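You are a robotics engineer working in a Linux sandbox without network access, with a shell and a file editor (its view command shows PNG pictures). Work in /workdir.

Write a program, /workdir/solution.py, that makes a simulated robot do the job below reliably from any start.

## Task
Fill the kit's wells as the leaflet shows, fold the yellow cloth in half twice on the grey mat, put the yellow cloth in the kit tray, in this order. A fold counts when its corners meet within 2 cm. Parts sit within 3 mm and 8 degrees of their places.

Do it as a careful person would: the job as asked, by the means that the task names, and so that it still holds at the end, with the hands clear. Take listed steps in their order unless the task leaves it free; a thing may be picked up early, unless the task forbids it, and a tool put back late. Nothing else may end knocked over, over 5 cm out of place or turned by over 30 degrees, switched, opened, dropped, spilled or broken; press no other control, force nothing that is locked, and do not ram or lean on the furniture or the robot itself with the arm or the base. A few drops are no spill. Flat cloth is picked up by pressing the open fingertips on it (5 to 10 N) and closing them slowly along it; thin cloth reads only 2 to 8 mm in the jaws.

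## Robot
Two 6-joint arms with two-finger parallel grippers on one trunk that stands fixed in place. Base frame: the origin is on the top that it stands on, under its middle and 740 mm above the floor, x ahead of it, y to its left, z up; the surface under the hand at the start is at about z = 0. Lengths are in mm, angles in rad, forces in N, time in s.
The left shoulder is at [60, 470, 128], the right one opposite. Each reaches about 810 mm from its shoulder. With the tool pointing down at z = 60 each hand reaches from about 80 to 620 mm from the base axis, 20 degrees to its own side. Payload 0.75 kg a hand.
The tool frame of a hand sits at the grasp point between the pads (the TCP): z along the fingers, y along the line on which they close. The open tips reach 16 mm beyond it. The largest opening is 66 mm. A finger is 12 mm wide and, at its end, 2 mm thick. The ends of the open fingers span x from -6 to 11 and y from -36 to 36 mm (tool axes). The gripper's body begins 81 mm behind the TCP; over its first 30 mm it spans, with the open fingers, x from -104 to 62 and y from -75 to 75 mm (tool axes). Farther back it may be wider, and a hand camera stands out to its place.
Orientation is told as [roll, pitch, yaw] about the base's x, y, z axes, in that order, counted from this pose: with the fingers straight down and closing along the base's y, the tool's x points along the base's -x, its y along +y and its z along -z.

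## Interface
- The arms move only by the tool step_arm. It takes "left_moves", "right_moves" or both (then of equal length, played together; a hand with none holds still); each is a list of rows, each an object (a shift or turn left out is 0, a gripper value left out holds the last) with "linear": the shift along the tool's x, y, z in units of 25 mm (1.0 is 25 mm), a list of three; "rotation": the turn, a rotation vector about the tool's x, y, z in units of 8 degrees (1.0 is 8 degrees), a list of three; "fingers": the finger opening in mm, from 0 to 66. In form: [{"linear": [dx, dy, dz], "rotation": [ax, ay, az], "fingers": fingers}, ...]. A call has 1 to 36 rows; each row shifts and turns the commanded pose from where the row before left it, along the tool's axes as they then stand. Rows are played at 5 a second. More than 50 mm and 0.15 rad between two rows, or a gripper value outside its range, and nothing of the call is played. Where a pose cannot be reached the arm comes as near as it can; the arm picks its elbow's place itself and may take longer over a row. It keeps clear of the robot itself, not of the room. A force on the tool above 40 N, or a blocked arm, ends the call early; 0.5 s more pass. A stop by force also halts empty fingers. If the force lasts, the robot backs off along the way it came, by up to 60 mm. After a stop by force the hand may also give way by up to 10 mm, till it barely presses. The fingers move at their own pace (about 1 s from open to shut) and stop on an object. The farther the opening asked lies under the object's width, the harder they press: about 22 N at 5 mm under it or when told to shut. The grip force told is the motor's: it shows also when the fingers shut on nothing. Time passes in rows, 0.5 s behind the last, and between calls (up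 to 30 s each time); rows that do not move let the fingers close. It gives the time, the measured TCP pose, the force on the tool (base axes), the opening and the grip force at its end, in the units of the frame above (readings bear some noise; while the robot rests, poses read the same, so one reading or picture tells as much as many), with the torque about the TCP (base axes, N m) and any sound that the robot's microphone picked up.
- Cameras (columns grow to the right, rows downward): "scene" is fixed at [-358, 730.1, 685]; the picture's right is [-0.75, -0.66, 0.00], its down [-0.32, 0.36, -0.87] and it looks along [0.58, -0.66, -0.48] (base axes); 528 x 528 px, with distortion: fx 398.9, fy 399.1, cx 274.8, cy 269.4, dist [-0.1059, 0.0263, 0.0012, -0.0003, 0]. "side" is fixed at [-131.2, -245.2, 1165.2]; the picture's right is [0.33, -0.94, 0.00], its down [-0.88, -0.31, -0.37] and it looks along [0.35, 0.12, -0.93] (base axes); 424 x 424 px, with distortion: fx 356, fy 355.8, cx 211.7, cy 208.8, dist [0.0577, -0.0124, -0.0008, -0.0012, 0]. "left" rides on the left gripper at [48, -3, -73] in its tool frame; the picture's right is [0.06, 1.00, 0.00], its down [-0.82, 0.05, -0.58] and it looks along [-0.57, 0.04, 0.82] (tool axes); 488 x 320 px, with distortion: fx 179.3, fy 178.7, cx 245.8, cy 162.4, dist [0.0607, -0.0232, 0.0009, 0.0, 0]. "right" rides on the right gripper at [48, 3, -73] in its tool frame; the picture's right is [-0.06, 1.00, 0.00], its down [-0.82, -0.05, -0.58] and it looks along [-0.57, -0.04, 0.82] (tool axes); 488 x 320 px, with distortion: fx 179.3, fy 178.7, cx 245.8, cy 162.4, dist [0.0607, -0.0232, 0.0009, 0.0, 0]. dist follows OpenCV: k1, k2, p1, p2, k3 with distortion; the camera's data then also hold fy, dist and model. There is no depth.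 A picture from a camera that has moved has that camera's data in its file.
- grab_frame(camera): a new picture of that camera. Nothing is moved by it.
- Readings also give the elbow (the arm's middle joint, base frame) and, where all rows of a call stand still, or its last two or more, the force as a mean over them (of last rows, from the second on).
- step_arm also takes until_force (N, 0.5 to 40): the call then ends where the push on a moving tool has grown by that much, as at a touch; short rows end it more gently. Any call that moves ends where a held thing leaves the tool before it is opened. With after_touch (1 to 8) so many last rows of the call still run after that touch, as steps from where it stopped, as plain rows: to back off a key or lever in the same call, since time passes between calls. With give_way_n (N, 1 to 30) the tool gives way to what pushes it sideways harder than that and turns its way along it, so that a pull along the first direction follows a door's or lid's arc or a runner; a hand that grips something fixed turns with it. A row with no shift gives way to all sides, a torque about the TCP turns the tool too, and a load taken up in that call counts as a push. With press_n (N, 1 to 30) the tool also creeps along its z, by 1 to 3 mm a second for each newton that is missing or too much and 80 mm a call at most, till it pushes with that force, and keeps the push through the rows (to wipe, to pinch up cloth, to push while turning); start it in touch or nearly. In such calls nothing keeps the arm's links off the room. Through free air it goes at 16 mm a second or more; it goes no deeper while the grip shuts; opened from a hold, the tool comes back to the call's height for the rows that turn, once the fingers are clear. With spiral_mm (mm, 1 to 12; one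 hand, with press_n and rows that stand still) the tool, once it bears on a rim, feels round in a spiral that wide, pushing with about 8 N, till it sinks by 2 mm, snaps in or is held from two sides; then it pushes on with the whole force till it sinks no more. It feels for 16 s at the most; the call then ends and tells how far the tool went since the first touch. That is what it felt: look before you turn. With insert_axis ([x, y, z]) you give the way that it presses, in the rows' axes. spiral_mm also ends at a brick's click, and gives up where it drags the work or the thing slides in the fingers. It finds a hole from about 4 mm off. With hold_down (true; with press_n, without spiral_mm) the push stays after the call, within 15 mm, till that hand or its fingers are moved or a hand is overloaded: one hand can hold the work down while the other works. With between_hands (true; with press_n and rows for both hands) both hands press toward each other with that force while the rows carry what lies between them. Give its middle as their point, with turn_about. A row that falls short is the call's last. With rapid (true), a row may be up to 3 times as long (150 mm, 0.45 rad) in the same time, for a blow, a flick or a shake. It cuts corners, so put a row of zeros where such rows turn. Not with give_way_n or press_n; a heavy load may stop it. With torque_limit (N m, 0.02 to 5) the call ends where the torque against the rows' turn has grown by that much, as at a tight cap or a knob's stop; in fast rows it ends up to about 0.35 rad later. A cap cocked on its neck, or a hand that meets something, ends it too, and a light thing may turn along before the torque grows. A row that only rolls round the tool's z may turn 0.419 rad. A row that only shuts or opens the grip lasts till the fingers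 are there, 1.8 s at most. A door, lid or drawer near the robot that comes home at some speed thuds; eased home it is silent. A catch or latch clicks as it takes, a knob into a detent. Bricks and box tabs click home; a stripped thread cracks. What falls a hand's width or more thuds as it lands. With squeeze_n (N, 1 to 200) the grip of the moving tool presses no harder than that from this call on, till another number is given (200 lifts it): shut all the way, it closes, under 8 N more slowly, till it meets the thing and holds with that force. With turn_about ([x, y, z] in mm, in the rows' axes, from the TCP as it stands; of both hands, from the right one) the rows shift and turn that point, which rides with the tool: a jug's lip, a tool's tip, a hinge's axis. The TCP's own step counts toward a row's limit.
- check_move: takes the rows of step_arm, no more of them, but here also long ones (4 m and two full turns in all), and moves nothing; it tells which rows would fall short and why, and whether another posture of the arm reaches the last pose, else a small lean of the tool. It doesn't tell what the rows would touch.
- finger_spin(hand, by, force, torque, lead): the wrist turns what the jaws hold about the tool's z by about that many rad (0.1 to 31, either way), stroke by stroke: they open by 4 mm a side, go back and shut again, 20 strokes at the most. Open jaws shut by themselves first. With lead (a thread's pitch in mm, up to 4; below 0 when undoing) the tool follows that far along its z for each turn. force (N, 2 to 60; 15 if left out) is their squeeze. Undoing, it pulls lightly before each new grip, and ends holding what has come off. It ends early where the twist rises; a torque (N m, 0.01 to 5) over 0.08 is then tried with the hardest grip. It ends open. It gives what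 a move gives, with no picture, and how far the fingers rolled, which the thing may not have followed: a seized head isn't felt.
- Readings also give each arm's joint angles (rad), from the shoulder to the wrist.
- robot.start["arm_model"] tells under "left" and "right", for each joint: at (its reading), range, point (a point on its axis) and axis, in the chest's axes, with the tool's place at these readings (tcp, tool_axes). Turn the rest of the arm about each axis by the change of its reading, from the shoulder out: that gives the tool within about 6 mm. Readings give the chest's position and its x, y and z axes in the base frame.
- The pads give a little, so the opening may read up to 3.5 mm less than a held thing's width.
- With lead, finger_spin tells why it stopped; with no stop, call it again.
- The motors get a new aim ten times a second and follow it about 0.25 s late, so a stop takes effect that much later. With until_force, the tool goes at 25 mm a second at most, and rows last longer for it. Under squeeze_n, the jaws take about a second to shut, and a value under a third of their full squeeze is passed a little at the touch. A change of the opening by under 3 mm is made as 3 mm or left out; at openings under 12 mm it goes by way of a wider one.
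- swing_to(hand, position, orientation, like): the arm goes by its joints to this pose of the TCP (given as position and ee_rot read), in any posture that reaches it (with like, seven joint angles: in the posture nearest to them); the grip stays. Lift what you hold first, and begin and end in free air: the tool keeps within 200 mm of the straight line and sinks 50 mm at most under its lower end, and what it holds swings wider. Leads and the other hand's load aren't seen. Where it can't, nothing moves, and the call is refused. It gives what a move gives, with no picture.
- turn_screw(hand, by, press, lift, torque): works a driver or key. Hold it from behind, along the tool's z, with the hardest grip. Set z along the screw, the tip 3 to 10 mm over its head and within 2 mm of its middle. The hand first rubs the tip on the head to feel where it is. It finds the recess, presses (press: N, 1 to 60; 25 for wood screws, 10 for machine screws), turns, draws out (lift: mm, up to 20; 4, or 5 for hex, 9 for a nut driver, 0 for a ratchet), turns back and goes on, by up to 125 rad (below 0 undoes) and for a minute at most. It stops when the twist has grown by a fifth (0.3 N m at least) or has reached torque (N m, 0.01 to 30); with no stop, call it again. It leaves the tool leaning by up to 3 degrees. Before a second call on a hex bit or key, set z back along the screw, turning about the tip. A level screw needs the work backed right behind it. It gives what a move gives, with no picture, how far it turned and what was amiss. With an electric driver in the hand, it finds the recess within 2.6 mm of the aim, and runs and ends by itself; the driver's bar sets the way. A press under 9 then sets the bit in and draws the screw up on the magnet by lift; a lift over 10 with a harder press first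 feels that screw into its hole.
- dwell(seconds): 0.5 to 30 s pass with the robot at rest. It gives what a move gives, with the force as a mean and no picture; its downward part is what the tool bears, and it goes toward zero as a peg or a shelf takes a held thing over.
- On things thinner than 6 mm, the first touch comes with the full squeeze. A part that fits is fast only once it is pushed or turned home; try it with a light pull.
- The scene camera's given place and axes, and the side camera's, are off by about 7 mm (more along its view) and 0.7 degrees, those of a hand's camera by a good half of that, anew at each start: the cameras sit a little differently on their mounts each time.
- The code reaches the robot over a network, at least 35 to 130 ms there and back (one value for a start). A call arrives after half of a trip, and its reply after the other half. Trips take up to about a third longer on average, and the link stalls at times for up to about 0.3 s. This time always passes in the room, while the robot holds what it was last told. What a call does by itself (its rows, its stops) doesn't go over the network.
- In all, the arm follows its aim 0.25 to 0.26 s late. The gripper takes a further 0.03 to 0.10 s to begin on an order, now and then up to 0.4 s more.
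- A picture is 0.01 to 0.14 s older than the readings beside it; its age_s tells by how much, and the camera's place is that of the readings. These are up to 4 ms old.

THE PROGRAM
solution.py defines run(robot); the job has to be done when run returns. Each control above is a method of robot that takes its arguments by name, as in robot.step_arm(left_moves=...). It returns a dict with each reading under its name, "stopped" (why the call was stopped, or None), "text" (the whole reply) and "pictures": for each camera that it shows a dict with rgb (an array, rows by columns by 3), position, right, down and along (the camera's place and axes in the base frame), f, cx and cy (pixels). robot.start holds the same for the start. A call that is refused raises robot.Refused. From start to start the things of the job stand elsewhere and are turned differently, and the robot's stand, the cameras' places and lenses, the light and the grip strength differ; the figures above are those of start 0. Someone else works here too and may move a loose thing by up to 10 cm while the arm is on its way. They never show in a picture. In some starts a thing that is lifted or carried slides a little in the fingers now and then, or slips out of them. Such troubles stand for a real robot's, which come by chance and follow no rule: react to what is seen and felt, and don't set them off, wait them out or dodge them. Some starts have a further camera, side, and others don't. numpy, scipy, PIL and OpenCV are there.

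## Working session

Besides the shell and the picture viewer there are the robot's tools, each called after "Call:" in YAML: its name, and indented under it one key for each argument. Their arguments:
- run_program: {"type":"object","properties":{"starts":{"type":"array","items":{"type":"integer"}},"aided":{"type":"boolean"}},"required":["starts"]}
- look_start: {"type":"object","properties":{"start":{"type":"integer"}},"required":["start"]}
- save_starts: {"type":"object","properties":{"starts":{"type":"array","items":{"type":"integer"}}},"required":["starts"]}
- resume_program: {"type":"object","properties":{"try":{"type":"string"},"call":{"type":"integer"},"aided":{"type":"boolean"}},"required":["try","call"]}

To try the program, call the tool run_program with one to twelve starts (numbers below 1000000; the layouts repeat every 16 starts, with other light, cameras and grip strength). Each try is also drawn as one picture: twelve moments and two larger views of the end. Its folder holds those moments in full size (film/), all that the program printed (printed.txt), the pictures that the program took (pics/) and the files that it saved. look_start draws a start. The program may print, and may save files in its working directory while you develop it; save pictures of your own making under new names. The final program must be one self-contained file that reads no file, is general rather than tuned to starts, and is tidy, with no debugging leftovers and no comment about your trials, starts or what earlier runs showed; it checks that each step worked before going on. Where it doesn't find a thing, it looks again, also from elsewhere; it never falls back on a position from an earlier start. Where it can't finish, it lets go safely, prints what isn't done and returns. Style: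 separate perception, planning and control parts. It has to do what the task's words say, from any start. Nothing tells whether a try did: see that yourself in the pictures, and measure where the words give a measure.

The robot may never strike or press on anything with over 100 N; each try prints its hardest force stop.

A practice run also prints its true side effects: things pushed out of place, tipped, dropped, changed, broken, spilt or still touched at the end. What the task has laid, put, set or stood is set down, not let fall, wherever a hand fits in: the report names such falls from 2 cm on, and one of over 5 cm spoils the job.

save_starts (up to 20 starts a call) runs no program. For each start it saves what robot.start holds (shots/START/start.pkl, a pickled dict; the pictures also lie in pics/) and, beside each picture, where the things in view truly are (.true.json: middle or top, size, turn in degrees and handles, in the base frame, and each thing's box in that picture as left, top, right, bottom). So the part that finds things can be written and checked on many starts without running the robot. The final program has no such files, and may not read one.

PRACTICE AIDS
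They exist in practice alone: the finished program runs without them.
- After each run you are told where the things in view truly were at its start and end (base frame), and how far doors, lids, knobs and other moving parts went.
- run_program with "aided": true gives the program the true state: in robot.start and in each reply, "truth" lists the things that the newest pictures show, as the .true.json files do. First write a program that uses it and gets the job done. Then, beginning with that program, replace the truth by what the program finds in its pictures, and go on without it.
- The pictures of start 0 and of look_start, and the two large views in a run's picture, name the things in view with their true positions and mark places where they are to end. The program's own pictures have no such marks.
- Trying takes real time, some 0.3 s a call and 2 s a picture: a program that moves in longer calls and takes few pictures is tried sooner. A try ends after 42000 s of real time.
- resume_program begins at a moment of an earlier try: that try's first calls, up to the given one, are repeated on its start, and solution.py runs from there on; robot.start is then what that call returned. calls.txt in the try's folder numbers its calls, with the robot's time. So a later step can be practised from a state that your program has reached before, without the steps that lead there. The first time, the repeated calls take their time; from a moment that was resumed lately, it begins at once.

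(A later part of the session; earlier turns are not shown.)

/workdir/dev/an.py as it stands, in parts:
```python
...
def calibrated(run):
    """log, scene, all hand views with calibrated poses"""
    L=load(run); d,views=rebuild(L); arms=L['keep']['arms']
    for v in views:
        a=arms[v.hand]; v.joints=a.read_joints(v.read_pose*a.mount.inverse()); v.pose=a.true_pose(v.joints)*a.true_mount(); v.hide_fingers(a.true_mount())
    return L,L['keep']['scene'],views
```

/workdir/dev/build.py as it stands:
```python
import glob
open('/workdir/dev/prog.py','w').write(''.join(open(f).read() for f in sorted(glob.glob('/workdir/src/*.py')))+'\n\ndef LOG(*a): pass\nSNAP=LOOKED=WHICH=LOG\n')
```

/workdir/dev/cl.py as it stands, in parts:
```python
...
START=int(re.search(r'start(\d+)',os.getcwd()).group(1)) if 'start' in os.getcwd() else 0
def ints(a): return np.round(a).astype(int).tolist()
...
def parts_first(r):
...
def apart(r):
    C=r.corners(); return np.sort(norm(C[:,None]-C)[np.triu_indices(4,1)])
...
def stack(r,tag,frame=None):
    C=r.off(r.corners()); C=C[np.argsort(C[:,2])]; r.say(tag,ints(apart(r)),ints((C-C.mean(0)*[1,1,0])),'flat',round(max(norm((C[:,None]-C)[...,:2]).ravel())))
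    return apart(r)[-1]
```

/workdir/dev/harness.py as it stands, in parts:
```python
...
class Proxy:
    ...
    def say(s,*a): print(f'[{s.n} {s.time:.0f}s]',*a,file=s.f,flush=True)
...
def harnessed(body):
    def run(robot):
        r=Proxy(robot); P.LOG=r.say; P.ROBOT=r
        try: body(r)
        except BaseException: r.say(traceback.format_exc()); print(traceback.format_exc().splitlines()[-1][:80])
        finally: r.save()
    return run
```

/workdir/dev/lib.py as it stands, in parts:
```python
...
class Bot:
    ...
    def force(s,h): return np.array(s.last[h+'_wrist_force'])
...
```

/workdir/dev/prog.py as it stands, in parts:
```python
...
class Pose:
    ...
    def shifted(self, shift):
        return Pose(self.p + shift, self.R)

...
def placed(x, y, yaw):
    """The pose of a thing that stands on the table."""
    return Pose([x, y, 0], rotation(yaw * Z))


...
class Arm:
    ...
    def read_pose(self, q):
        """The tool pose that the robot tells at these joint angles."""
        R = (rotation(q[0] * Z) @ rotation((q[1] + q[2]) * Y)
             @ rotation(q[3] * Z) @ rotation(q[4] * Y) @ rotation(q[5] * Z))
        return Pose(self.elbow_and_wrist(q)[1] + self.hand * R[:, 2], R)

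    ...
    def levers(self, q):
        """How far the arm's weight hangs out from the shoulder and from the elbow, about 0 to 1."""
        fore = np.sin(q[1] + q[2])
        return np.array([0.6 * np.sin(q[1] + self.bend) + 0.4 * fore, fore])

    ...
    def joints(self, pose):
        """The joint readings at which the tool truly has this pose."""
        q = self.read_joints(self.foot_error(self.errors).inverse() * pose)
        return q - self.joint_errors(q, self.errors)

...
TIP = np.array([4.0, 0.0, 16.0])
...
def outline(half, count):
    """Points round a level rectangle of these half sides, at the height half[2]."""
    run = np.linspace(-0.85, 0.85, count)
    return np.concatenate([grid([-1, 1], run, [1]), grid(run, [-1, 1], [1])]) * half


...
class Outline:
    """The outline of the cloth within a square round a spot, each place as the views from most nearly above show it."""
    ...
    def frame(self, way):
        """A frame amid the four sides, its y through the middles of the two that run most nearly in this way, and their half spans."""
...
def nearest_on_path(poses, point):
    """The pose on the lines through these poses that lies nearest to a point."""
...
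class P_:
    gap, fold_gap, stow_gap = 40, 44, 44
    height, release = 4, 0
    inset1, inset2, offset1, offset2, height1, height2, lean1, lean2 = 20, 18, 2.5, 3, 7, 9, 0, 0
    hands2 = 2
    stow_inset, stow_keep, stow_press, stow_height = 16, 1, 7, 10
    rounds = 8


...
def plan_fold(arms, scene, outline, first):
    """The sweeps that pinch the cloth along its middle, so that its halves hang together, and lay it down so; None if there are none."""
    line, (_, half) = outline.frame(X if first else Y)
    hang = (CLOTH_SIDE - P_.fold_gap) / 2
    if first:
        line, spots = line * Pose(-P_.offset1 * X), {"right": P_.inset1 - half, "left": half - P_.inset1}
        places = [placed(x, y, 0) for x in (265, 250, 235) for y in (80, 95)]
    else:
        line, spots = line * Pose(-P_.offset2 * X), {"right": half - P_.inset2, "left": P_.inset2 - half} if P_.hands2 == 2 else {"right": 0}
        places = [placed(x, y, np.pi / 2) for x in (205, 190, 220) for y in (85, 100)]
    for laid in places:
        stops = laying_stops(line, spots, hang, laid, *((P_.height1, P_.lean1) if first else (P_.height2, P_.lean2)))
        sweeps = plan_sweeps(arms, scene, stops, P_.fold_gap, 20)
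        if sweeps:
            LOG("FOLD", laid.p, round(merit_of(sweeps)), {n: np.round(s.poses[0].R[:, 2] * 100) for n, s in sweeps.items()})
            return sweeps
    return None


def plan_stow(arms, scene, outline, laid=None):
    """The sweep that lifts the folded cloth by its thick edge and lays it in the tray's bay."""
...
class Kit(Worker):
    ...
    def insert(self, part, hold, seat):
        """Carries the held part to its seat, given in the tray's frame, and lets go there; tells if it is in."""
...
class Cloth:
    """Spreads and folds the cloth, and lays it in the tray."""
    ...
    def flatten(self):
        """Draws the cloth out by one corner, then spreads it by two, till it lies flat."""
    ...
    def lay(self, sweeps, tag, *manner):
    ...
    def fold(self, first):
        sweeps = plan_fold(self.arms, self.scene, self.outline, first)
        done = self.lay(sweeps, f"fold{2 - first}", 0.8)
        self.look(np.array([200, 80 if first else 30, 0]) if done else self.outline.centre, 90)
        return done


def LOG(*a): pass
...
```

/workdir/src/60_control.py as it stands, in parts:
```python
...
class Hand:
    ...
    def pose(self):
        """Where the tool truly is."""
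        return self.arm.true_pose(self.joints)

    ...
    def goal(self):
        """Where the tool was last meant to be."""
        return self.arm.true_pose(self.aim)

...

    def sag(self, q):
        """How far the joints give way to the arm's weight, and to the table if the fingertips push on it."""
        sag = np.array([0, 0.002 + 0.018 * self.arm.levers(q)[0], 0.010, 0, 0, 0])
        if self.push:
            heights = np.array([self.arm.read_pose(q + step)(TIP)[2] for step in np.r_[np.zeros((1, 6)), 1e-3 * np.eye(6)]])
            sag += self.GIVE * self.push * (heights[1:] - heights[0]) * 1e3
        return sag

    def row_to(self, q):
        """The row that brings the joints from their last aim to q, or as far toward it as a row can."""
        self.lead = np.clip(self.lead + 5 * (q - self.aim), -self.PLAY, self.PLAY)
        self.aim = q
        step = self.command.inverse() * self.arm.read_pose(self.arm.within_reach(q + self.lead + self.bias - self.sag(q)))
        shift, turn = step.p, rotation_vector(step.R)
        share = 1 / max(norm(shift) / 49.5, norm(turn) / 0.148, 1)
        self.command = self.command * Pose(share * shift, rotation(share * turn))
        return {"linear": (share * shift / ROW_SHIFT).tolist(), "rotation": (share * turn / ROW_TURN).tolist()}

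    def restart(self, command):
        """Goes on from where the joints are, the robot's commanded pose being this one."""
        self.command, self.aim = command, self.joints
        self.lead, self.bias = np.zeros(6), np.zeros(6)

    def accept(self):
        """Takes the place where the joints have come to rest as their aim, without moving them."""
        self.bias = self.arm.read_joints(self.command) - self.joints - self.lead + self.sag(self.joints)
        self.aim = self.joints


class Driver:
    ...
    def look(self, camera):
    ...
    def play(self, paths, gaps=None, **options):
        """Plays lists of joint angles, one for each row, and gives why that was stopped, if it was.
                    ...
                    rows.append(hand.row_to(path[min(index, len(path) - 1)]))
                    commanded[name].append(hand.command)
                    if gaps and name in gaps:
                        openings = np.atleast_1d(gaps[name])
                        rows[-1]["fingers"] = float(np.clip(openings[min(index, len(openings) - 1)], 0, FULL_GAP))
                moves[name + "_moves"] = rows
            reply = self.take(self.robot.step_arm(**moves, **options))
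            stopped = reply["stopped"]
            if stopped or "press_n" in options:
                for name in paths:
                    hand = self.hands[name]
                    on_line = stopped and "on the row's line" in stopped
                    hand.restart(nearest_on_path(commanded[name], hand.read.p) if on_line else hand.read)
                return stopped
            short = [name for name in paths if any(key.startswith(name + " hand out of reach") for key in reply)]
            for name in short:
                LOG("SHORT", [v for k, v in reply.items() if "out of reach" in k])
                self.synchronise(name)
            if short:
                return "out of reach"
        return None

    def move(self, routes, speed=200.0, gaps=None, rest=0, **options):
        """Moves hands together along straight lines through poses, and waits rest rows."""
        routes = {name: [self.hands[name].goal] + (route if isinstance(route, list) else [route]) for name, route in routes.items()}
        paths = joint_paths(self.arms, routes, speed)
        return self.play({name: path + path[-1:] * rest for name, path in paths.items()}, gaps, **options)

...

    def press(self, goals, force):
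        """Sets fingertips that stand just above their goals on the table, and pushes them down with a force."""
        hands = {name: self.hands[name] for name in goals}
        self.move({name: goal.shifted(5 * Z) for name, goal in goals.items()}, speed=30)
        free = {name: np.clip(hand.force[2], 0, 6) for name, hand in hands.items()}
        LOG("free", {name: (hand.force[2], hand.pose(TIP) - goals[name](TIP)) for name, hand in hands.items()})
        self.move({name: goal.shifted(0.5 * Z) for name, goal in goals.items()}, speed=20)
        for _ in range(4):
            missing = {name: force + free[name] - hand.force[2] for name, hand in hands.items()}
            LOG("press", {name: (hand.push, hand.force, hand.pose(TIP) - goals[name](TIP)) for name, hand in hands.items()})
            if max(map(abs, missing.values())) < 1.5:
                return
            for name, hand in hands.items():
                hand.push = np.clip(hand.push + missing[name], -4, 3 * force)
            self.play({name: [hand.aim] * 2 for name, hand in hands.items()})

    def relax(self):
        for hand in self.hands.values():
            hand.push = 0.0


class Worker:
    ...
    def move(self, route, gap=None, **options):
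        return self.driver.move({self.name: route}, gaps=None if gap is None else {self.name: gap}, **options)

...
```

```bash
cd /workdir; cat > dev/ed.py <<'E'
def sub(f,a,b):
    f='/workdir/src/'+f if '/' not in f else f
    s=open(f).read(); assert s.count(a)==1,(f,a,s.count(a)); open(f,'w').write(s.replace(a,b))
def block(f,start,end,new):
    f='/workdir/src/'+f if '/' not in f else f
    s=open(f).read(); a=s.index(start); b=s.index(end,a+1) if end else len(s); open(f,'w').write(s[:a]+new+s[b:])
E
python3 - <<'E'
import sys; sys.path.insert(0,'/workdir/dev')
from ed import *
f='60_control.py'
block(f,"    def sag(self, q):","    def row_to",'''    def sag(self, q):
        return np.array([0, 0.002 + 0.018 * self.arm.levers(q)[0], 0.010, 0, 0, 0])

    def give(self, q):
        """How far the joints give way to the force with which the fingertips are to push on the table."""
        if not self.push:
            return 0
        heights = np.array([self.arm.read_pose(q + step)(TIP)[2] for step in 1e-3 * np.eye(6)]) - self.arm.read_pose(q)(TIP)[2]
        return self.GIVE * self.push * heights * 1e3

''')
sub(f,"q + self.lead + self.bias - self.sag(q))","q + self.lead + self.bias - self.sag(q) - self.give(q))")
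sub(f,'''    def accept(self):''','''    def go_on(self):
        """Goes on after the robot has made the pose in which it rests its commanded one."""
        self.command, self.aim, self.bias = self.read, self.joints, self.sag(self.joints)

    def accept(self):''')
sub(f,'''            if stopped or "press_n" in options:
                for name in paths:
                    hand = self.hands[name]
                    on_line = stopped and "on the row's line" in stopped
                    hand.restart(nearest_on_path(commanded[name], hand.read.p) if on_line else hand.read)
                return stopped
''','''            if stopped or "press_n" in options:
                for name in paths:
                    hand = self.hands[name]
                    if stopped and "on the row's line" in stopped:
                        hand.restart(nearest_on_path(commanded[name], hand.read.p))
                    elif stopped:
                        hand.go_on()
                    else:
                        hand.restart(hand.read)
                return stopped
''')
block(f,"    def press(self, goals, force):","    def relax(self):",'''    def press(self, goals, force):
        """Sets fingertips that stand just above their goals on the table, and pushes them down with a force."""
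        self.move(goals, speed=25)
        for name in goals:
            hand = self.hands[name]
            LOG("touch", name, hand.pose(TIP) - goals[name](TIP), hand.force)
            hand.aim, hand.push = hand.arm.joints(hand.goal.shifted(np.clip(hand.pose(TIP)[2] - 1, 0, 3) * Z)), force
        self.play({name: [self.hands[name].aim] * 2 for name in goals})

''')
f='55_cloth_plans.py'
sub(f,"    hands2 = 2\n","    hands2, way1, press2 = 2, 1, 9\n")
sub(f,"outline.frame(X if first else Y)","outline.frame(P_.way1 * X if first else Y)")
sub(f,'''{"right": P_.inset1 - half, "left": half - P_.inset1}
        places = [placed(x, y, 0) for x in (265, 250, 235) for y in (80, 95)]''','''{"right": P_.way1 * (P_.inset1 - half), "left": P_.way1 * (half - P_.inset1)}
        places = [placed(x, y, 0) for x in (265, 250, 235) for y in (80, 95)] if P_.way1 > 0 else [placed(x, y, np.pi) for x in (140, 155) for y in (80, 95)]''')
f='84_cloth.py'
sub(f,'''f"fold{2 - first}", 0.8)''','''f"fold{2 - first}", 0.8, 0, 6 if first else P_.press2)''')
E
python3 dev/build.py; grep -n "press_n" src/*.py
cat > exps/024.py <<'E'
import sys; sys.path.insert(0,'/workdir/dev')
from cl import *
def body(r):
    k=START%12
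    d,scene,views=parts_first(r)
    c=Cloth(d,scene,views); look=c.look
    def capped(*a,**kw):
        look(*a,**kw)
        if r.time>680 and r.stage=='open': raise TimeUp
    c.look=capped
    P_.release=k%3; P_.way1=1-2*((k//3)%2); P_.press2=8+5*(k%2); r.say('release',P_.release,'way1',P_.way1,'press2',P_.press2,'square',c.square.p)
    STOW=[(16,1,44,9),(16,0,44,9),(10,1,36,5),(30,0,44,12)]
    try:
        c.look(c.outline.centre,130)
        for trial in range(4):
            r.stage='open'
            if not c.flatten(): continue
            r.say('FLAT'); r.stage='fold1'
            if not c.fold(True): continue
            r.say('RESULT1',ints(apart(r)[:2]))
            if apart(r)[1]>40: continue
            r.stage='fold2'; P_.hands2=1 if (k//4+trial)%3==2 else 2
            if P_.hands2==2 and not plan_fold(c.arms,scene,c.outline,False): P_.hands2=1
            if not c.fold(False): continue
            worst=stack(r,f'RESULT2 hands {P_.hands2}')
            for j in range(2):
                if worst>45: break
                last=j==1 and r.time>520
                v=(k+j*(1+k//4)+trial)%4; P_.stow_inset,P_.stow_keep,P_.stow_gap,P_.stow_press=STOW[v]; r.stage=f'stow{v}'
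                sw=plan_stow(c.arms,scene,c.outline,None if last else placed(205,75,np.pi/2))
                if not c.lay(sw,r.stage,1.5,P_.stow_keep,P_.stow_press): r.say('no stow',bool(sw)); break
                c.look(scene.tray([-40,0,0]),50,'right') if last else c.look(np.array([200,30,0]),90)
                worst=stack(r,f'RESULT3 v{v} tray {last}')
                if last: return
            if r.time>620: return
    except TimeUp: r.say('time up')
run=harnessed(body)
E
cp exps/024.py solution.py; cat > /tmp/t.py <<'E'
import sys; sys.path.insert(0,'/workdir/dev')
from an import *
import prog as P, time
P.LOG=print
L,sc,vs=calibrated('023_start20'); arms=L['keep']['arms']; sc=L['keep']['scene']
tag,a,b=L['keep']['looks'][0]; o=Outline([v for v in vs if a<=v.index<b],sc,np.array([230,170,0]),400,2)
for w in (1,-1):
    P_.way1=w; t=time.time(); s=plan_fold(arms,sc,o,True); print(w,bool(s),time.time()-t)
E
python3 /tmp/t.py
```

```text
src/60_control.py:141:            if stopped or "press_n" in options:
FOLD [265.  80.   0.] -28 {'right': array([   0.,    0., -100.]), 'left': array([   0.,    0., -100.])}
1 True 5.175153017044067
FOLD [140.  80.   0.] -20 {'right': array([   0.,    0., -100.]), 'left': array([   0.,    0., -100.])}
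-1 True 7.28473162651062
```

Call:
run_program:
  starts: [44,45,46,47,48,49,50,51,52,53,54,55]
  aided: true

```text
start 44: the simulator could not run this start; take another

start 45: the program ran to its end; ended at 690 s after 289 calls; force stops 0; side effects: none; picture: runs/024_start45/film.png
truly, at the start (base frame, mm): swab tube middle [338.0, 3.0, 42.0], turned 64.0 degrees; air blower middle [360.0, -377.0, 49.0], turned -96.0 degrees; dust brush middle [259.0, -16.0, 35.0], turned 178.0 degrees; spray bottle middle [315.0, -234.0, 51.0], turned -35.0 degrees; putty jar middle [324.0, -312.0, 23.0], turned 71.0 degrees; yellow cloth middle [169.0, 60.0, 20.0], its own corners [[102.0, 128.0, 1.0], [162.0, 65.0, 1.0], [119.0, 28.0, 29.0], [228.0, 160.0, 1.0]], 26% lying open; grey mat top [272.0, -70.0, 0.0], turned -90.0 degrees; kit tray top [93.0, -220.0, 4.0], turned -90.0 degrees; leaflet middle [507.0, -87.0, 133.0], turned -94.0 degrees; kit tray middle [125.0, -220.0, 15.0], turned -90.0 degrees
truly, at the end (base frame, mm): swab tube middle [225.0, -278.0, 46.0], turned 50.0 degrees; air blower middle [225.0, -230.0, 53.0], turned -80.0 degrees; dust brush middle [225.0, -320.0, 39.0], turned 149.0 degrees; spray bottle middle [226.0, -122.0, 55.0], turned -20.0 degrees; putty jar middle [226.0, -175.0, 27.0], turned 102.0 degrees; yellow cloth middle [230.0, 166.0, 2.0], its own corners [[98.0, 316.0, 3.0], [104.0, 27.0, 18.0], [278.0, 17.0, 3.0], [304.0, 277.0, 1.0]], 81% lying open; grey mat top [272.0, -70.0, 0.0], turned -90.0 degrees; kit tray top [93.0, -220.0, 4.0], turned -90.0 degrees; kit tray middle [125.0, -220.0, 15.0], turned -90.0 degrees; leaflet middle [507.0, -87.0, 133.0], turned -94.0 degrees

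start 46: the program ran to its end; ended at 722 s after 288 calls; force stops 0; side effects: none; picture: runs/024_start46/film.png
truly, at the start (base frame, mm): swab tube middle [343.0, -132.0, 42.0], turned 14.0 degrees; air blower middle [367.0, -382.0, 49.0], turned 29.0 degrees; dust brush middle [375.0, -299.0, 35.0], turned 90.0 degrees; spray bottle middle [348.0, -453.0, 51.0], turned 174.0 degrees; putty jar middle [326.0, -239.0, 23.0], turned -9.0 degrees; yellow cloth middle [129.0, 65.0, 21.0], its own corners [[45.0, 128.0, 8.0], [110.0, 61.0, 1.0], [87.0, 5.0, 12.0], [231.0, 154.0, 1.0]], 30% lying open; grey mat top [272.0, -70.0, 0.0], turned -90.0 degrees; kit tray top [93.0, -220.0, 4.0], turned -90.0 degrees; kit tray middle [125.0, -220.0, 15.0], turned -90.0 degrees; scrap tray middle [237.0, 685.0, 12.0], turned -90.0 degrees; leaflet middle [436.0, 860.0, 133.0], turned -90.0 degrees; parts board middle [107.0, 700.0, 7.0], turned -90.0 degrees
truly, at the end (base frame, mm): swab tube middle [225.0, -278.0, 46.0], turned 13.0 degrees; air blower middle [226.0, -230.0, 53.0], turned 74.0 degrees; dust brush middle [226.0, -320.0, 39.0], turned 103.0 degrees; spray bottle middle [226.0, -122.0, 55.0], turned -127.0 degrees; putty jar middle [225.0, -175.0, 27.0], turned 6.0 degrees; yellow cloth middle [184.0, 149.0, 4.0], its own corners [[147.0, 272.0, 8.0], [131.0, 18.0, 2.0], [317.0, 12.0, 1.0], [270.0, 299.0, 1.0]], 69% lying open; grey mat top [272.0, -70.0, 0.0], turned -90.0 degrees; kit tray top [93.0, -220.0, 4.0], turned -90.0 degrees; kit tray middle [125.0, -220.0, 15.0], turned -90.0 degrees; leaflet middle [519.0, -31.0, 133.0], turned -90.0 degrees

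start 47: the simulator could not run this start; take another

start 48: the program ran to its end; ended at 750 s after 347 calls; force stops 0; side effects: none; picture: runs/024_start48/film.png
truly, at the start (base frame, mm): swab tube middle [387.0, -113.0, 42.0], turned -172.0 degrees; air blower middle [360.0, -43.0, 49.0], turned 151.0 degrees; dust brush middle [282.0, -16.0, 35.0], turned 162.0 degrees; spray bottle middle [383.0, -176.0, 51.0], turned 110.0 degrees; putty jar middle [234.0, -447.0, 23.0], turned 171.0 degrees; yellow cloth middle [123.0, 81.0, 19.0], its own corners [[64.0, 159.0, 2.0], [108.0, 85.0, 1.0], [104.0, -70.0, 18.0], [218.0, 158.0, 1.0]], 34% lying open; grey mat top [272.0, -70.0, 0.0], turned -90.0 degrees; kit tray top [93.0, -220.0, 4.0], turned -90.0 degrees; leaflet middle [526.0, -70.0, 133.0], turned -90.0 degrees; kit tray middle [125.0, -220.0, 15.0], turned -90.0 degrees
truly, at the end (base frame, mm): swab tube middle [226.0, -278.0, 46.0], turned -156.0 degrees; air blower middle [225.0, -231.0, 53.0], turned 152.0 degrees; dust brush middle [225.0, -320.0, 39.0], turned 132.0 degrees; spray bottle middle [227.0, -121.0, 55.0], turned 125.0 degrees; putty jar middle [226.0, -175.0, 27.0], turned -129.0 degrees; yellow cloth middle [169.0, 153.0, 9.0], its own corners [[103.0, 340.0, 1.0], [201.0, 160.0, 8.0], [109.0, 69.0, 24.0], [287.0, 142.0, 1.0]], 40% lying open; grey mat top [272.0, -70.0, 0.0], turned -90.0 degrees; kit tray top [93.0, -220.0, 4.0], turned -90.0 degrees; kit tray middle [125.0, -220.0, 15.0], turned -90.0 degrees; leaflet middle [526.0, -70.0, 133.0], turned -90.0 degrees

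start 49: the program ran to its end; ended at 709 s after 329 calls; force stops 0; side effects: none; picture: runs/024_start49/film.png
truly, at the start (base frame, mm): swab tube middle [222.0, -388.0, 42.0], turned 154.0 degrees; air blower middle [341.0, -320.0, 49.0], turned 7.0 degrees; dust brush middle [396.0, -107.0, 35.0], turned -61.0 degrees; spray bottle middle [252.0, -461.0, 51.0], turned 87.0 degrees; putty jar middle [422.0, -440.0, 23.0], turned -50.0 degrees; yellow cloth middle [159.0, 97.0, 20.0], its own corners [[88.0, 152.0, 15.0], [149.0, 95.0, 1.0], [111.0, 55.0, 19.0], [198.0, 194.0, 2.0]], 26% lying open; grey mat top [272.0, -70.0, 0.0], turned -90.0 degrees; kit tray top [93.0, -220.0, 4.0], turned -90.0 degrees; scrap tray middle [237.0, 685.0, 12.0], turned -90.0 degrees; kit tray middle [125.0, -220.0, 15.0], turned -90.0 degrees; leaflet middle [436.0, 860.0, 133.0], turned -90.0 degrees; parts board middle [107.0, 700.0, 7.0], turned -90.0 degrees
truly, at the end (base frame, mm): swab tube middle [225.0, -278.0, 46.0], turned -176.0 degrees; air blower middle [225.0, -229.0, 53.0], turned 37.0 degrees; dust brush middle [226.0, -319.0, 39.0], turned -46.0 degrees; spray bottle middle [225.0, -122.0, 55.0], turned 147.0 degrees; putty jar middle [225.0, -175.0, 27.0], turned 10.0 degrees; yellow cloth middle [239.0, 148.0, 2.0], its own corners [[330.0, 299.0, 1.0], [340.0, 3.0, 1.0], [108.0, -4.0, 4.0], [90.0, 290.0, 2.0]], 89% lying open; grey mat top [272.0, -70.0, 0.0], turned -90.0 degrees; kit tray top [93.0, -220.0, 4.0], turned -90.0 degrees; kit tray middle [125.0, -220.0, 15.0], turned -90.0 degrees; leaflet middle [526.0, -70.0, 133.0], turned -90.0 degrees

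start 50: the program ran to its end; ended at 737 s after 282 calls; force stops 0; side effects: none; picture: runs/024_start50/film.png
truly, at the start (base frame, mm): swab tube middle [318.0, -190.0, 42.0], turned 9.0 degrees; air blower middle [322.0, -406.0, 49.0], turned 173.0 degrees; dust brush middle [314.0, -60.0, 35.0], turned -148.0 degrees; spray bottle middle [508.0, -360.0, 51.0], turned 13.0 degrees; putty jar middle [343.0, -321.0, 23.0], turned -48.0 degrees; yellow cloth middle [225.0, 87.0, 22.0], its own corners [[141.0, 137.0, 5.0], [207.0, 84.0, 1.0], [187.0, 32.0, 9.0], [271.0, 189.0, 1.0]], 26% lying open; grey mat top [272.0, -70.0, 0.0], turned -90.0 degrees; kit tray top [93.0, -220.0, 4.0], turned -90.0 degrees; leaflet middle [494.0, 34.0, 133.0], turned -93.0 degrees; kit tray middle [125.0, -220.0, 15.0], turned -90.0 degrees
truly, at the end (base frame, mm): swab tube middle [226.0, -278.0, 46.0], turned 9.0 degrees; air blower middle [226.0, -230.0, 53.0], turned -144.0 degrees; dust brush middle [226.0, -319.0, 39.0], turned -178.0 degrees; spray bottle middle [226.0, -122.0, 55.0], turned 56.0 degrees; putty jar middle [225.0, -175.0, 27.0], turned -17.0 degrees; yellow cloth middle [187.0, 158.0, 8.0], its own corners [[108.0, 118.0, 6.0], [148.0, 269.0, 3.0], [308.0, 300.0, 1.0], [256.0, 41.0, 1.0]], 59% lying open; grey mat top [272.0, -70.0, 0.0], turned -90.0 degrees; kit tray top [93.0, -220.0, 4.0], turned -90.0 degrees; kit tray middle [125.0, -220.0, 15.0], turned -90.0 degrees; leaflet middle [494.0, 34.0, 133.0], turned -93.0 degrees

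start 51: the program ran to its end; ended at 710 s after 304 calls; force stops 0; side effects: none; picture: runs/024_start51/film.png
truly, at the start (base frame, mm): swab tube middle [306.0, 11.0, 42.0], turned -102.0 degrees; air blower middle [336.0, -263.0, 49.0], turned 91.0 degrees; dust brush middle [398.0, -360.0, 35.0], turned -177.0 degrees; spray bottle middle [311.0, -344.0, 51.0], turned -143.0 degrees; putty jar middle [416.0, -433.0, 23.0], turned -75.0 degrees; yellow cloth middle [233.0, 100.0, 22.0], its own corners [[152.0, 150.0, 5.0], [220.0, 94.0, 1.0], [197.0, 60.0, 22.0], [280.0, 206.0, 1.0]], 24% lying open; grey mat top [272.0, -70.0, 0.0], turned -90.0 degrees; kit tray top [93.0, -220.0, 4.0], turned -90.0 degrees; scrap tray middle [237.0, 685.0, 12.0], turned -90.0 degrees; kit tray middle [125.0, -220.0, 15.0], turned -90.0 degrees; leaflet middle [436.0, 860.0, 133.0], turned -90.0 degrees; leaflet middle [527.0, -95.0, 133.0], turned -91.0 degrees
truly, at the end (base frame, mm): swab tube middle [227.0, -278.0, 46.0], turned -117.0 degrees; air blower middle [226.0, -230.0, 53.0], turned 106.0 degrees; dust brush middle [225.0, -320.0, 39.0], turned -162.0 degrees; spray bottle middle [225.0, -122.0, 55.0], turned -98.0 degrees; putty jar middle [226.0, -174.0, 27.0], turned -23.0 degrees; yellow cloth middle [254.0, 169.0, 5.0], its own corners [[290.0, 302.0, 1.0], [329.0, 36.0, 1.0], [116.0, 30.0, 2.0], [157.0, 314.0, 11.0]], 71% lying open; grey mat top [272.0, -70.0, 0.0], turned -90.0 degrees; kit tray top [93.0, -220.0, 4.0], turned -90.0 degrees; kit tray middle [125.0, -220.0, 15.0], turned -90.0 degrees; leaflet middle [527.0, -95.0, 133.0], turned -91.0 degrees

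start 52: the program ran to its end; ended at 741 s after 277 calls; force stops 1, the hardest at 45 N; side effects: none; picture: runs/024_start52/film.png
truly, at the start (base frame, mm): swab tube middle [264.0, -8.0, 42.0], turned 162.0 degrees; air blower middle [323.0, -110.0, 49.0], turned -92.0 degrees; dust brush middle [325.0, -4.0, 35.0], turned -9.0 degrees; spray bottle middle [334.0, -186.0, 51.0], turned 121.0 degrees; putty jar middle [325.0, -302.0, 23.0], turned 23.0 degrees; yellow cloth middle [151.0, 102.0, 20.0], its own corners [[68.0, 150.0, 6.0], [132.0, 86.0, 1.0], [170.0, -30.0, 27.0], [228.0, 200.0, 1.0]], 31% lying open; grey mat top [272.0, -70.0, 0.0], turned -90.0 degrees; kit tray top [93.0, -220.0, 4.0], turned -90.0 degrees; leaflet middle [500.0, -136.0, 133.0], turned -92.0 degrees; kit tray middle [125.0, -220.0, 15.0], turned -90.0 degrees
truly, at the end (base frame, mm): swab tube middle [225.0, -278.0, 46.0], turned 148.0 degrees; air blower middle [225.0, -229.0, 54.0], turned -92.0 degrees; dust brush middle [226.0, -318.0, 39.0], turned -39.0 degrees; spray bottle middle [227.0, -121.0, 55.0], turned 137.0 degrees; putty jar middle [226.0, -174.0, 27.0], turned 53.0 degrees; yellow cloth middle [222.0, 185.0, 2.0], its own corners [[90.0, 332.0, 5.0], [94.0, 39.0, 9.0], [270.0, 39.0, 1.0], [269.0, 331.0, 4.0]], 80% lying open; grey mat top [272.0, -70.0, 0.0], turned -90.0 degrees; kit tray top [93.0, -220.0, 4.0], turned -90.0 degrees; kit tray middle [125.0, -220.0, 15.0], turned -90.0 degrees; leaflet middle [500.0, -136.0, 133.0], turned -92.0 degrees

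start 53: the simulator could not run this start; take another

start 54: the program ran to its end; ended at 746 s after 308 calls; force stops 0; side effects: none; picture: runs/024_start54/film.png
truly, at the start (base frame, mm): swab tube middle [247.0, -26.0, 42.0], turned 55.0 degrees; air blower middle [333.0, -232.0, 49.0], turned -8.0 degrees; dust brush middle [361.0, -5.0, 35.0], turned 151.0 degrees; spray bottle middle [268.0, -422.0, 51.0], turned -173.0 degrees; putty jar middle [376.0, -393.0, 23.0], turned -88.0 degrees; yellow cloth middle [208.0, 52.0, 21.0], its own corners [[151.0, 126.0, 6.0], [201.0, 50.0, 1.0], [159.0, 36.0, 39.0], [279.0, 141.0, 1.0]], 26% lying open; grey mat top [272.0, -70.0, 0.0], turned -90.0 degrees; kit tray top [93.0, -220.0, 4.0], turned -90.0 degrees; kit tray middle [125.0, -220.0, 15.0], turned -90.0 degrees; scrap tray middle [237.0, 685.0, 12.0], turned -90.0 degrees; leaflet middle [526.0, -70.0, 133.0], turned -90.0 degrees; leaflet middle [436.0, 860.0, 133.0], turned -90.0 degrees
truly, at the end (base frame, mm): swab tube middle [226.0, -278.0, 46.0], turned 40.0 degrees; air blower middle [226.0, -230.0, 53.0], turned 8.0 degrees; dust brush middle [225.0, -319.0, 39.0], turned 120.0 degrees; spray bottle middle [227.0, -122.0, 55.0], turned -128.0 degrees; putty jar middle [225.0, -173.0, 27.0], turned -44.0 degrees; yellow cloth middle [189.0, 141.0, 6.0], its own corners [[317.0, 230.0, 1.0], [232.0, -26.0, 1.0], [257.0, 66.0, 1.0], [151.0, 306.0, 1.0]], 56% lying open; grey mat top [272.0, -70.0, 0.0], turned -90.0 degrees; kit tray top [93.0, -220.0, 4.0], turned -90.0 degrees; kit tray middle [125.0, -220.0, 15.0], turned -90.0 degrees; leaflet middle [526.0, -70.0, 133.0], turned -90.0 degrees

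start 55: the program ran to its end; ended at 722 s after 303 calls; force stops 0; side effects: none; picture: runs/024_start55/film.png
truly, at the start (base frame, mm): swab tube middle [296.0, -68.0, 42.0], turned -47.0 degrees; air blower middle [362.0, -46.0, 49.0], turned -31.0 degrees; dust brush middle [352.0, -259.0, 35.0], turned -70.0 degrees; spray bottle middle [447.0, -370.0, 51.0], turned 78.0 degrees; putty jar middle [334.0, -174.0, 23.0], turned 36.0 degrees; yellow cloth middle [201.0, 108.0, 19.0], its own corners [[154.0, 202.0, 27.0], [191.0, 116.0, 1.0], [152.0, 33.0, 15.0], [283.0, 182.0, 1.0]], 31% lying open; grey mat top [272.0, -70.0, 0.0], turned -90.0 degrees; kit tray top [93.0, -220.0, 4.0], turned -90.0 degrees; leaflet middle [526.0, -93.0, 133.0], turned -90.0 degrees; kit tray middle [125.0, -220.0, 15.0], turned -90.0 degrees
truly, at the end (base frame, mm): swab tube middle [225.0, -278.0, 46.0], turned -62.0 degrees; air blower middle [226.0, -230.0, 53.0], turned -31.0 degrees; dust brush middle [226.0, -320.0, 39.0], turned -70.0 degrees; spray bottle middle [225.0, -121.0, 55.0], turned 124.0 degrees; putty jar middle [226.0, -175.0, 27.0], turned 50.0 degrees; yellow cloth middle [236.0, 139.0, 4.0], its own corners [[324.0, -6.0, 4.0], [105.0, 3.0, 1.0], [90.0, 283.0, 1.0], [327.0, 282.0, 1.0]], 84% lying open; grey mat top [272.0, -70.0, 0.0], turned -90.0 degrees; kit tray top [93.0, -220.0, 4.0], turned -90.0 degrees; kit tray middle [125.0, -220.0, 15.0], turned -90.0 degrees; leaflet middle [526.0, -93.0, 133.0], turned -90.0 degrees
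```

```bash
cd /workdir; ls runs | grep 024; for s in 44 47 53; do tail -n 2 runs/024_start$s/log.txt | cut -c1-200; done; for s in 45 46 49 55; do echo == $s; grep -v 'bare\|touch\|landed\|open pinch\|open hang' runs/024_start$s/log.txt | sed 's/array//g; s/np.float64//g; s/  */ /g' | python3 -c "
import sys,re
for l in sys.stdin:
    l=l.rstrip()
    if 'pinched' in l: l=l.split(']')[0]+'] pinched '+' '.join(re.findall(r'(-?\d+, [\d.]+)\)',l))
    if 'LOOK' in l: l=re.sub(r'\[\[.*\]\] ','',l)
    print(l[:150])"; done
```

```text
024_start44
024_start45
024_start46
024_start47
024_start48
024_start49
024_start50
024_start51
024_start52
024_start53
024_start54
024_start55
[135 206s] landed {'left': (array([0.7, 0.4, 0.4]), 2.2)}
[145 286s] LOOK open 4 [[182, 300, 1], [139, 141, 8], [278, 179, 8], [454, 351, 1]] [145, 155, 165, 246, 277, 379] 0.64 25.0 | seen 61 [184, 186, 277, 277] 43
[238 460s] landed {'left': (array([-0.1,  1.2, -0.7]), 3.1), 'right': (array([-0.4, -0.2,  1.4]), 3.6)}
[249 616s] LOOK open 4 [[124, 282, 1], [128, 27, 1], [307, 24, 1], [246, 279, 1]] [122, 179, 255, 262, 279, 316] 0.62 26.0 | seen 58 [140, 286, 191, 284] 26
[140 189s] landed {'left': (array([-0.1,  1. , -0.4]), 2.8)}
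[150 260s] LOOK open 4 [[390, 359, 34], [325, 236, 1], [284, 264, 1], [410, 161, 1]] [50, 113, 143, 146, 163, 202] 0.3 51.0 | seen 27 [224, 178, 234, 18] 26
== 45
[27 24s] agreeing [383, 2064]
[115 151s] release 0 way1 -1 press2 13 square [220. 165. 0.]
[123 158s] LOOK heap 4 [63, 87, 105, 116, 130, 173] 0.26 59.0 | seen 24 [123, 182, 169, 104] 64
[123 158s] DRAG left [231.9 158. 0. ] [395. 295. 0.] c3@3 m0.84
[130 179s] pinched 10, 3.7
[144 195s] LOOK open 4 [115, 163, 169, 260, 286, 363] 0.61 28.0 | seen 58 [286, 169, 254, 152] 85
[144 195s] SPREAD -1 False -38 ('right', 'left') [(([321.8, 50.3]), 'c2@83 m0.55'), (([411.3, 327.9]), 'c3@2 m0.85')]
[154 292s] STOP stopped in row 7 (left hand): the held thing left the tool; the commanded pose is now the measured one
[155 295s] pinched 12, 3.1 4, 2.2
[173 322s] LOOK open 4 [171, 178, 262, 295, 303, 351] 0.6 29.0 | seen 56 [296, 126, 289, 180] 28
[173 322s] SPREAD 1 True -42 ('right', 'left') [(([226. , -48.6]), 'c1@3 m0.85'), (([320. , 225.2]), 'c0@4 m0.91')]
[183 359s] pinched 11, 3.1 10, 3.1
[201 391s] LOOK open 4 [235, 285, 287, 296, 375, 404] 0.9 20.0 | seen 86 [280, 292, 261, 283] 14
[201 391s] SPREAD -1 False -35 ('right', 'left') [(([335.1, 22.3]), 'c1@27 m0.71'), (([353.5, 304.1]), 'c0@2 m0.77')]
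[211 428s] STOP stopped in row 7 (right hand): the held thing left the tool; the commanded pose is now the measured one
[212 434s] pinched 10, 3.4 8, 3.1
[231 464s] LOOK open 4 [138, 182, 286, 295, 306, 352] 0.64 33.0 | seen 60 [290, 141, 289, 204] 11
[231 464s] SPREAD 1 True -42 ('right', 'left') [(([290. , -28.6]), 'c2@4 m0.76'), (([328.6, 258.8]), 'c3@2 m0.70')]
[241 503s] pinched 8, 3.4 12, 3.1
[260 624s] LOOK open 4 [231, 266, 276, 289, 368, 384] 0.89 18.0 | seen 86 [260, 291, 258, 294] 6
[260 624s] SPREAD 1 True -40 ('right', 'left') [(([336.6, 17.8]), 'c2@27 m0.86'), (([331.5, 311.8]), 'c3@22 m0.89')]
[270 659s] pinched 10, 2.5 11, 2.5
[289 689s] LOOK open 4 [175, 210, 261, 289, 321, 349] 0.81 18.0 | seen 77 [228, 291, 229, 294] 6
[289 689s] time up
[289 689s] real 5796
== 46
[27 24s] agreeing [337, 2357]
[108 144s] release 1 way1 -1 press2 8 square [220. 165. 0.]
[116 151s] LOOK heap 4 [62, 94, 130, 153, 188, 208] 0.3 64.0 | seen 27 [175, 176, 183, 96] 49
[116 151s] DRAG left [229.5 149.4 0. ] [395. 295. 0.] c3@4 m0.83
[123 171s] pinched 14, 4.0
[138 187s] LOOK open 4 [193, 286, 291, 294, 353, 393] 0.81 52.0 | seen 77 [193, 289, 289, 286] 10
[138 187s] SPREAD -1 False -55 ('left', 'right') [(([144.7, 268.7]), 'c0@4 m0.90'), (([130.8, 77.6]), 'c1@3 m0.81')]
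[150 285s] pinched 7, 2.4 8, 2.2
[169 320s] LOOK open 4 [191, 208, 217, 266, 304, 316] 0.64 34.0 | seen 60 [187, 204, 273, 241] 35
[169 320s] SPREAD -1 False -35 ('right', 'left') [(([303.2, 21.1]), 'c2@4 m0.37'), (([342. , 290.6]), 'c3@26 m0.83')]
[179 368s] pinched 9, 7.2 13, 7.6
[199 404s] LOOK open 4 [88, 108, 272, 273, 282, 314] 0.44 36.0 | seen 41 [276, 116, 278, 132] 17
[199 404s] SPREAD 1 True -43 ('right', 'left') [(([255.8, -18.1]), 'c1@3 m0.80'), (([287.4, 257.9]), 'c0@5 m0.83')]
[209 441s] pinched 9, 3.8 14, 4.8
[228 475s] LOOK open 4 [203, 243, 261, 296, 355, 356] 0.88 23.0 | seen 84 [290, 258, 277, 242] 23
[228 475s] SPREAD -1 False -36 ('right', 'left') [(([330.8, 28.7]), 'c1@22 m0.18'), (([334.5, 306.1]), 'c0@39 m0.83')]
[238 508s] STOP stopped in row 5 (left hand): the held thing left the tool; the commanded pose is now the measured one
[239 514s] pinched 13, 3.2 7, 4.0
[259 647s] LOOK open 4 [104, 171, 250, 293, 295, 307] 0.59 30.0 | seen 55 [132, 289, 186, 293] 16
[259 647s] SPREAD -1 True -35 ('left', 'right') [(([140.3, 288. ]), 'c0@38 m0.67'), (([140.7, -1.4]), 'c1@32 m0.72')]
[269 682s] STOP stopped in row 3 (left hand): the held thing left the tool; the commanded pose is now the measured one
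[270 689s] pinched 6, 3.6 14, 6.4
[288 722s] LOOK open 4 [126, 186, 255, 291, 311, 314] 0.69 30.0 | seen 66 [168, 292, 215, 291] 13
[288 722s] time up
[288 722s] real 5864
== 49
[27 25s] agreeing [329, 2351]
[110 152s] release 1 way1 1 press2 13 square [230. 165. 0.]
[118 160s] LOOK heap 4 [58, 85, 100, 110, 118, 165] 0.26 57.0 | seen 23 [127, 150, 162, 107] 27
[118 160s] DRAG left [199.3 190. 0. ] [405. 355. 0.] c3@4 m0.88
[125 182s] pinched 13, 5.1
[141 200s] LOOK open 4 [149, 171, 181, 267, 286, 391] 0.64 27.0 | seen 61 [291, 176, 204, 278] 33
[141 200s] SPREAD -1 False -55 ('right', 'left') [(([365.1, 131.4]), 'c2@75 m0.26'), (([425.4, 406.8]), 'c3@2 m0.77')]
[151 259s] pinched 7, 1.8 14, 4.6
[171 298s] LOOK open 4 [180, 201, 218, 255, 295, 364] 0.57 36.0 | seen 53 [305, 116, 291, 199] 27
[171 298s] SPREAD 1 True -37 ('right', 'left') [(([260. , -50.7]), 'c1@3 m0.81'), (([351.9, 226.4]), 'c0@4 m0.92')]
[181 333s] pinched 12, 5.1 11, 3.8
[201 364s] LOOK open 4 [235, 237, 293, 293, 375, 377] 0.91 10.0 | seen 86 [259, 293, 265, 292] 3
[201 364s] SPREAD 1 True -38 ('right', 'left') [(([346.7, 20.9]), 'c1@27 m0.90'), (([342. , 313.6]), 'c0@24 m0.80')]
[212 400s] pinched 7, 3.8 10, 8.2
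[232 432s] LOOK open 4 [179, 183, 294, 296, 346, 347] 0.81 13.0 | seen 77 [232, 293, 235, 296] 3
[232 432s] SPREAD 1 True -38 ('right', 'left') [(([350.6, 14.8]), 'c1@52 m0.91'), (([345.5, 311. ]), 'c0@54 m0.83')]
[244 463s] STOP stopped in row 3 (left hand): the held thing left the tool; the commanded pose is now the measured one
[245 477s] pinched 6, 3.3 10, 4.3
[265 568s] LOOK open 4 [121, 122, 295, 297, 319, 321] 0.71 11.0 | seen 67 [293, 204, 295, 203] 3
[265 568s] SPREAD 1 True -37 ('right', 'left') [(([344.7, 16.3]), 'c1@83 m0.85'), (([345.1, 311.5]), 'c0@82 m0.88')]
[279 607s] pinched 5, 6.3 14, 7.5
[299 639s] LOOK open 4 [119, 120, 296, 296, 318, 320] 0.59 26.0 | seen 58 [174, 293, 192, 287] 17
[299 639s] SPREAD -1 True -32 ('left', 'right') [(([171.5, 312.7]), 'c3@4 m0.87'), (([169.9, 19.6]), 'c2@1 m0.91')]
[310 678s] pinched 10, 4.2 7, 3.8
[329 708s] LOOK open 4 [232, 240, 295, 296, 376, 381] 0.89 15.0 | seen 86 [263, 292, 253, 297] 5
[329 708s] time up
[329 708s] real 6889
== 55
[27 26s] agreeing [384, 2187]
[125 176s] release 1 way1 1 press2 13 square [230. 165. 0.]
[133 184s] LOOK heap 4 [93, 97, 113, 133, 169, 199] 0.31 62.0 | seen 27 [145, 171, 158, 123] 21
[133 184s] DRAG left [285.6 181.3 0. ] [405. 295. 0.] c3@4 m0.86
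[140 203s] pinched 12, 4.6
[157 284s] LOOK open 4 [118, 238, 272, 276, 309, 314] 0.66 46.0 | seen 62 [89, 274, 273, 284] 24
[157 284s] DRAG left [182.6 124. 0. ] [160. -25. 0.] c1@2 m0.47
[165 308s] pinched 13, 5.3
[180 329s] LOOK open 4 [198, 268, 278, 282, 347, 375] 0.87 32.0 | seen 82 [251, 237, 282, 274] 18
[180 329s] SPREAD -1 False -43 ('left', 'right') [(([297.3, 270.5]), 'c3@14 m0.05'), (([82.7, 94.6]), 'c0@4 m0.43')]
[192 370s] pinched 7, 5.1 13, 4.8
[211 406s] LOOK open 4 [174, 220, 244, 254, 304, 328] 0.61 42.0 | seen 57 [265, 156, 245, 219] 24
[211 406s] SPREAD -1 False -32 ('right', 'left') [(([266.8, 2.6]), 'c1@5 m0.70'), (([340.7, 233.9]), 'c2@3 m0.90')]
[222 448s] pinched 4, 2.9 6, 4.4
[242 484s] LOOK open 4 [145, 156, 242, 272, 281, 327] 0.58 36.0 | seen 54 [273, 159, 278, 167] 18
[242 484s] SPREAD 1 True -39 ('right', 'left') [(([289.8, -35.1]), 'c0@5 m0.75'), (([335.2, 238.6]), 'c3@2 m0.31')]
[252 521s] pinched 7, 4.2 8, 4.2
[272 649s] LOOK open 4 [251, 271, 289, 292, 372, 407] 0.91 16.0 | seen 86 [258, 289, 281, 281] 15
[272 649s] SPREAD -1 True -88 ('left', 'right') [(([ 86.9, 305.5]), 'c2@3 m0.72'), (([96.6, 16. ]), 'c1@6 m0.54')]
[283 690s] pinched 8, 3.2 8, 4.2
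[303 722s] LOOK open 4 [219, 237, 280, 288, 357, 372] 0.84 27.0 | seen 81 [262, 278, 241, 291] 24
[303 722s] time up
[303 722s] real 5849
```

```bash
cd /workdir; python3 dev/orth.py . 8 215 2.0 024_start45 024_start46 024_start48 024_start49 024_start55
```

```text
(no output)
```

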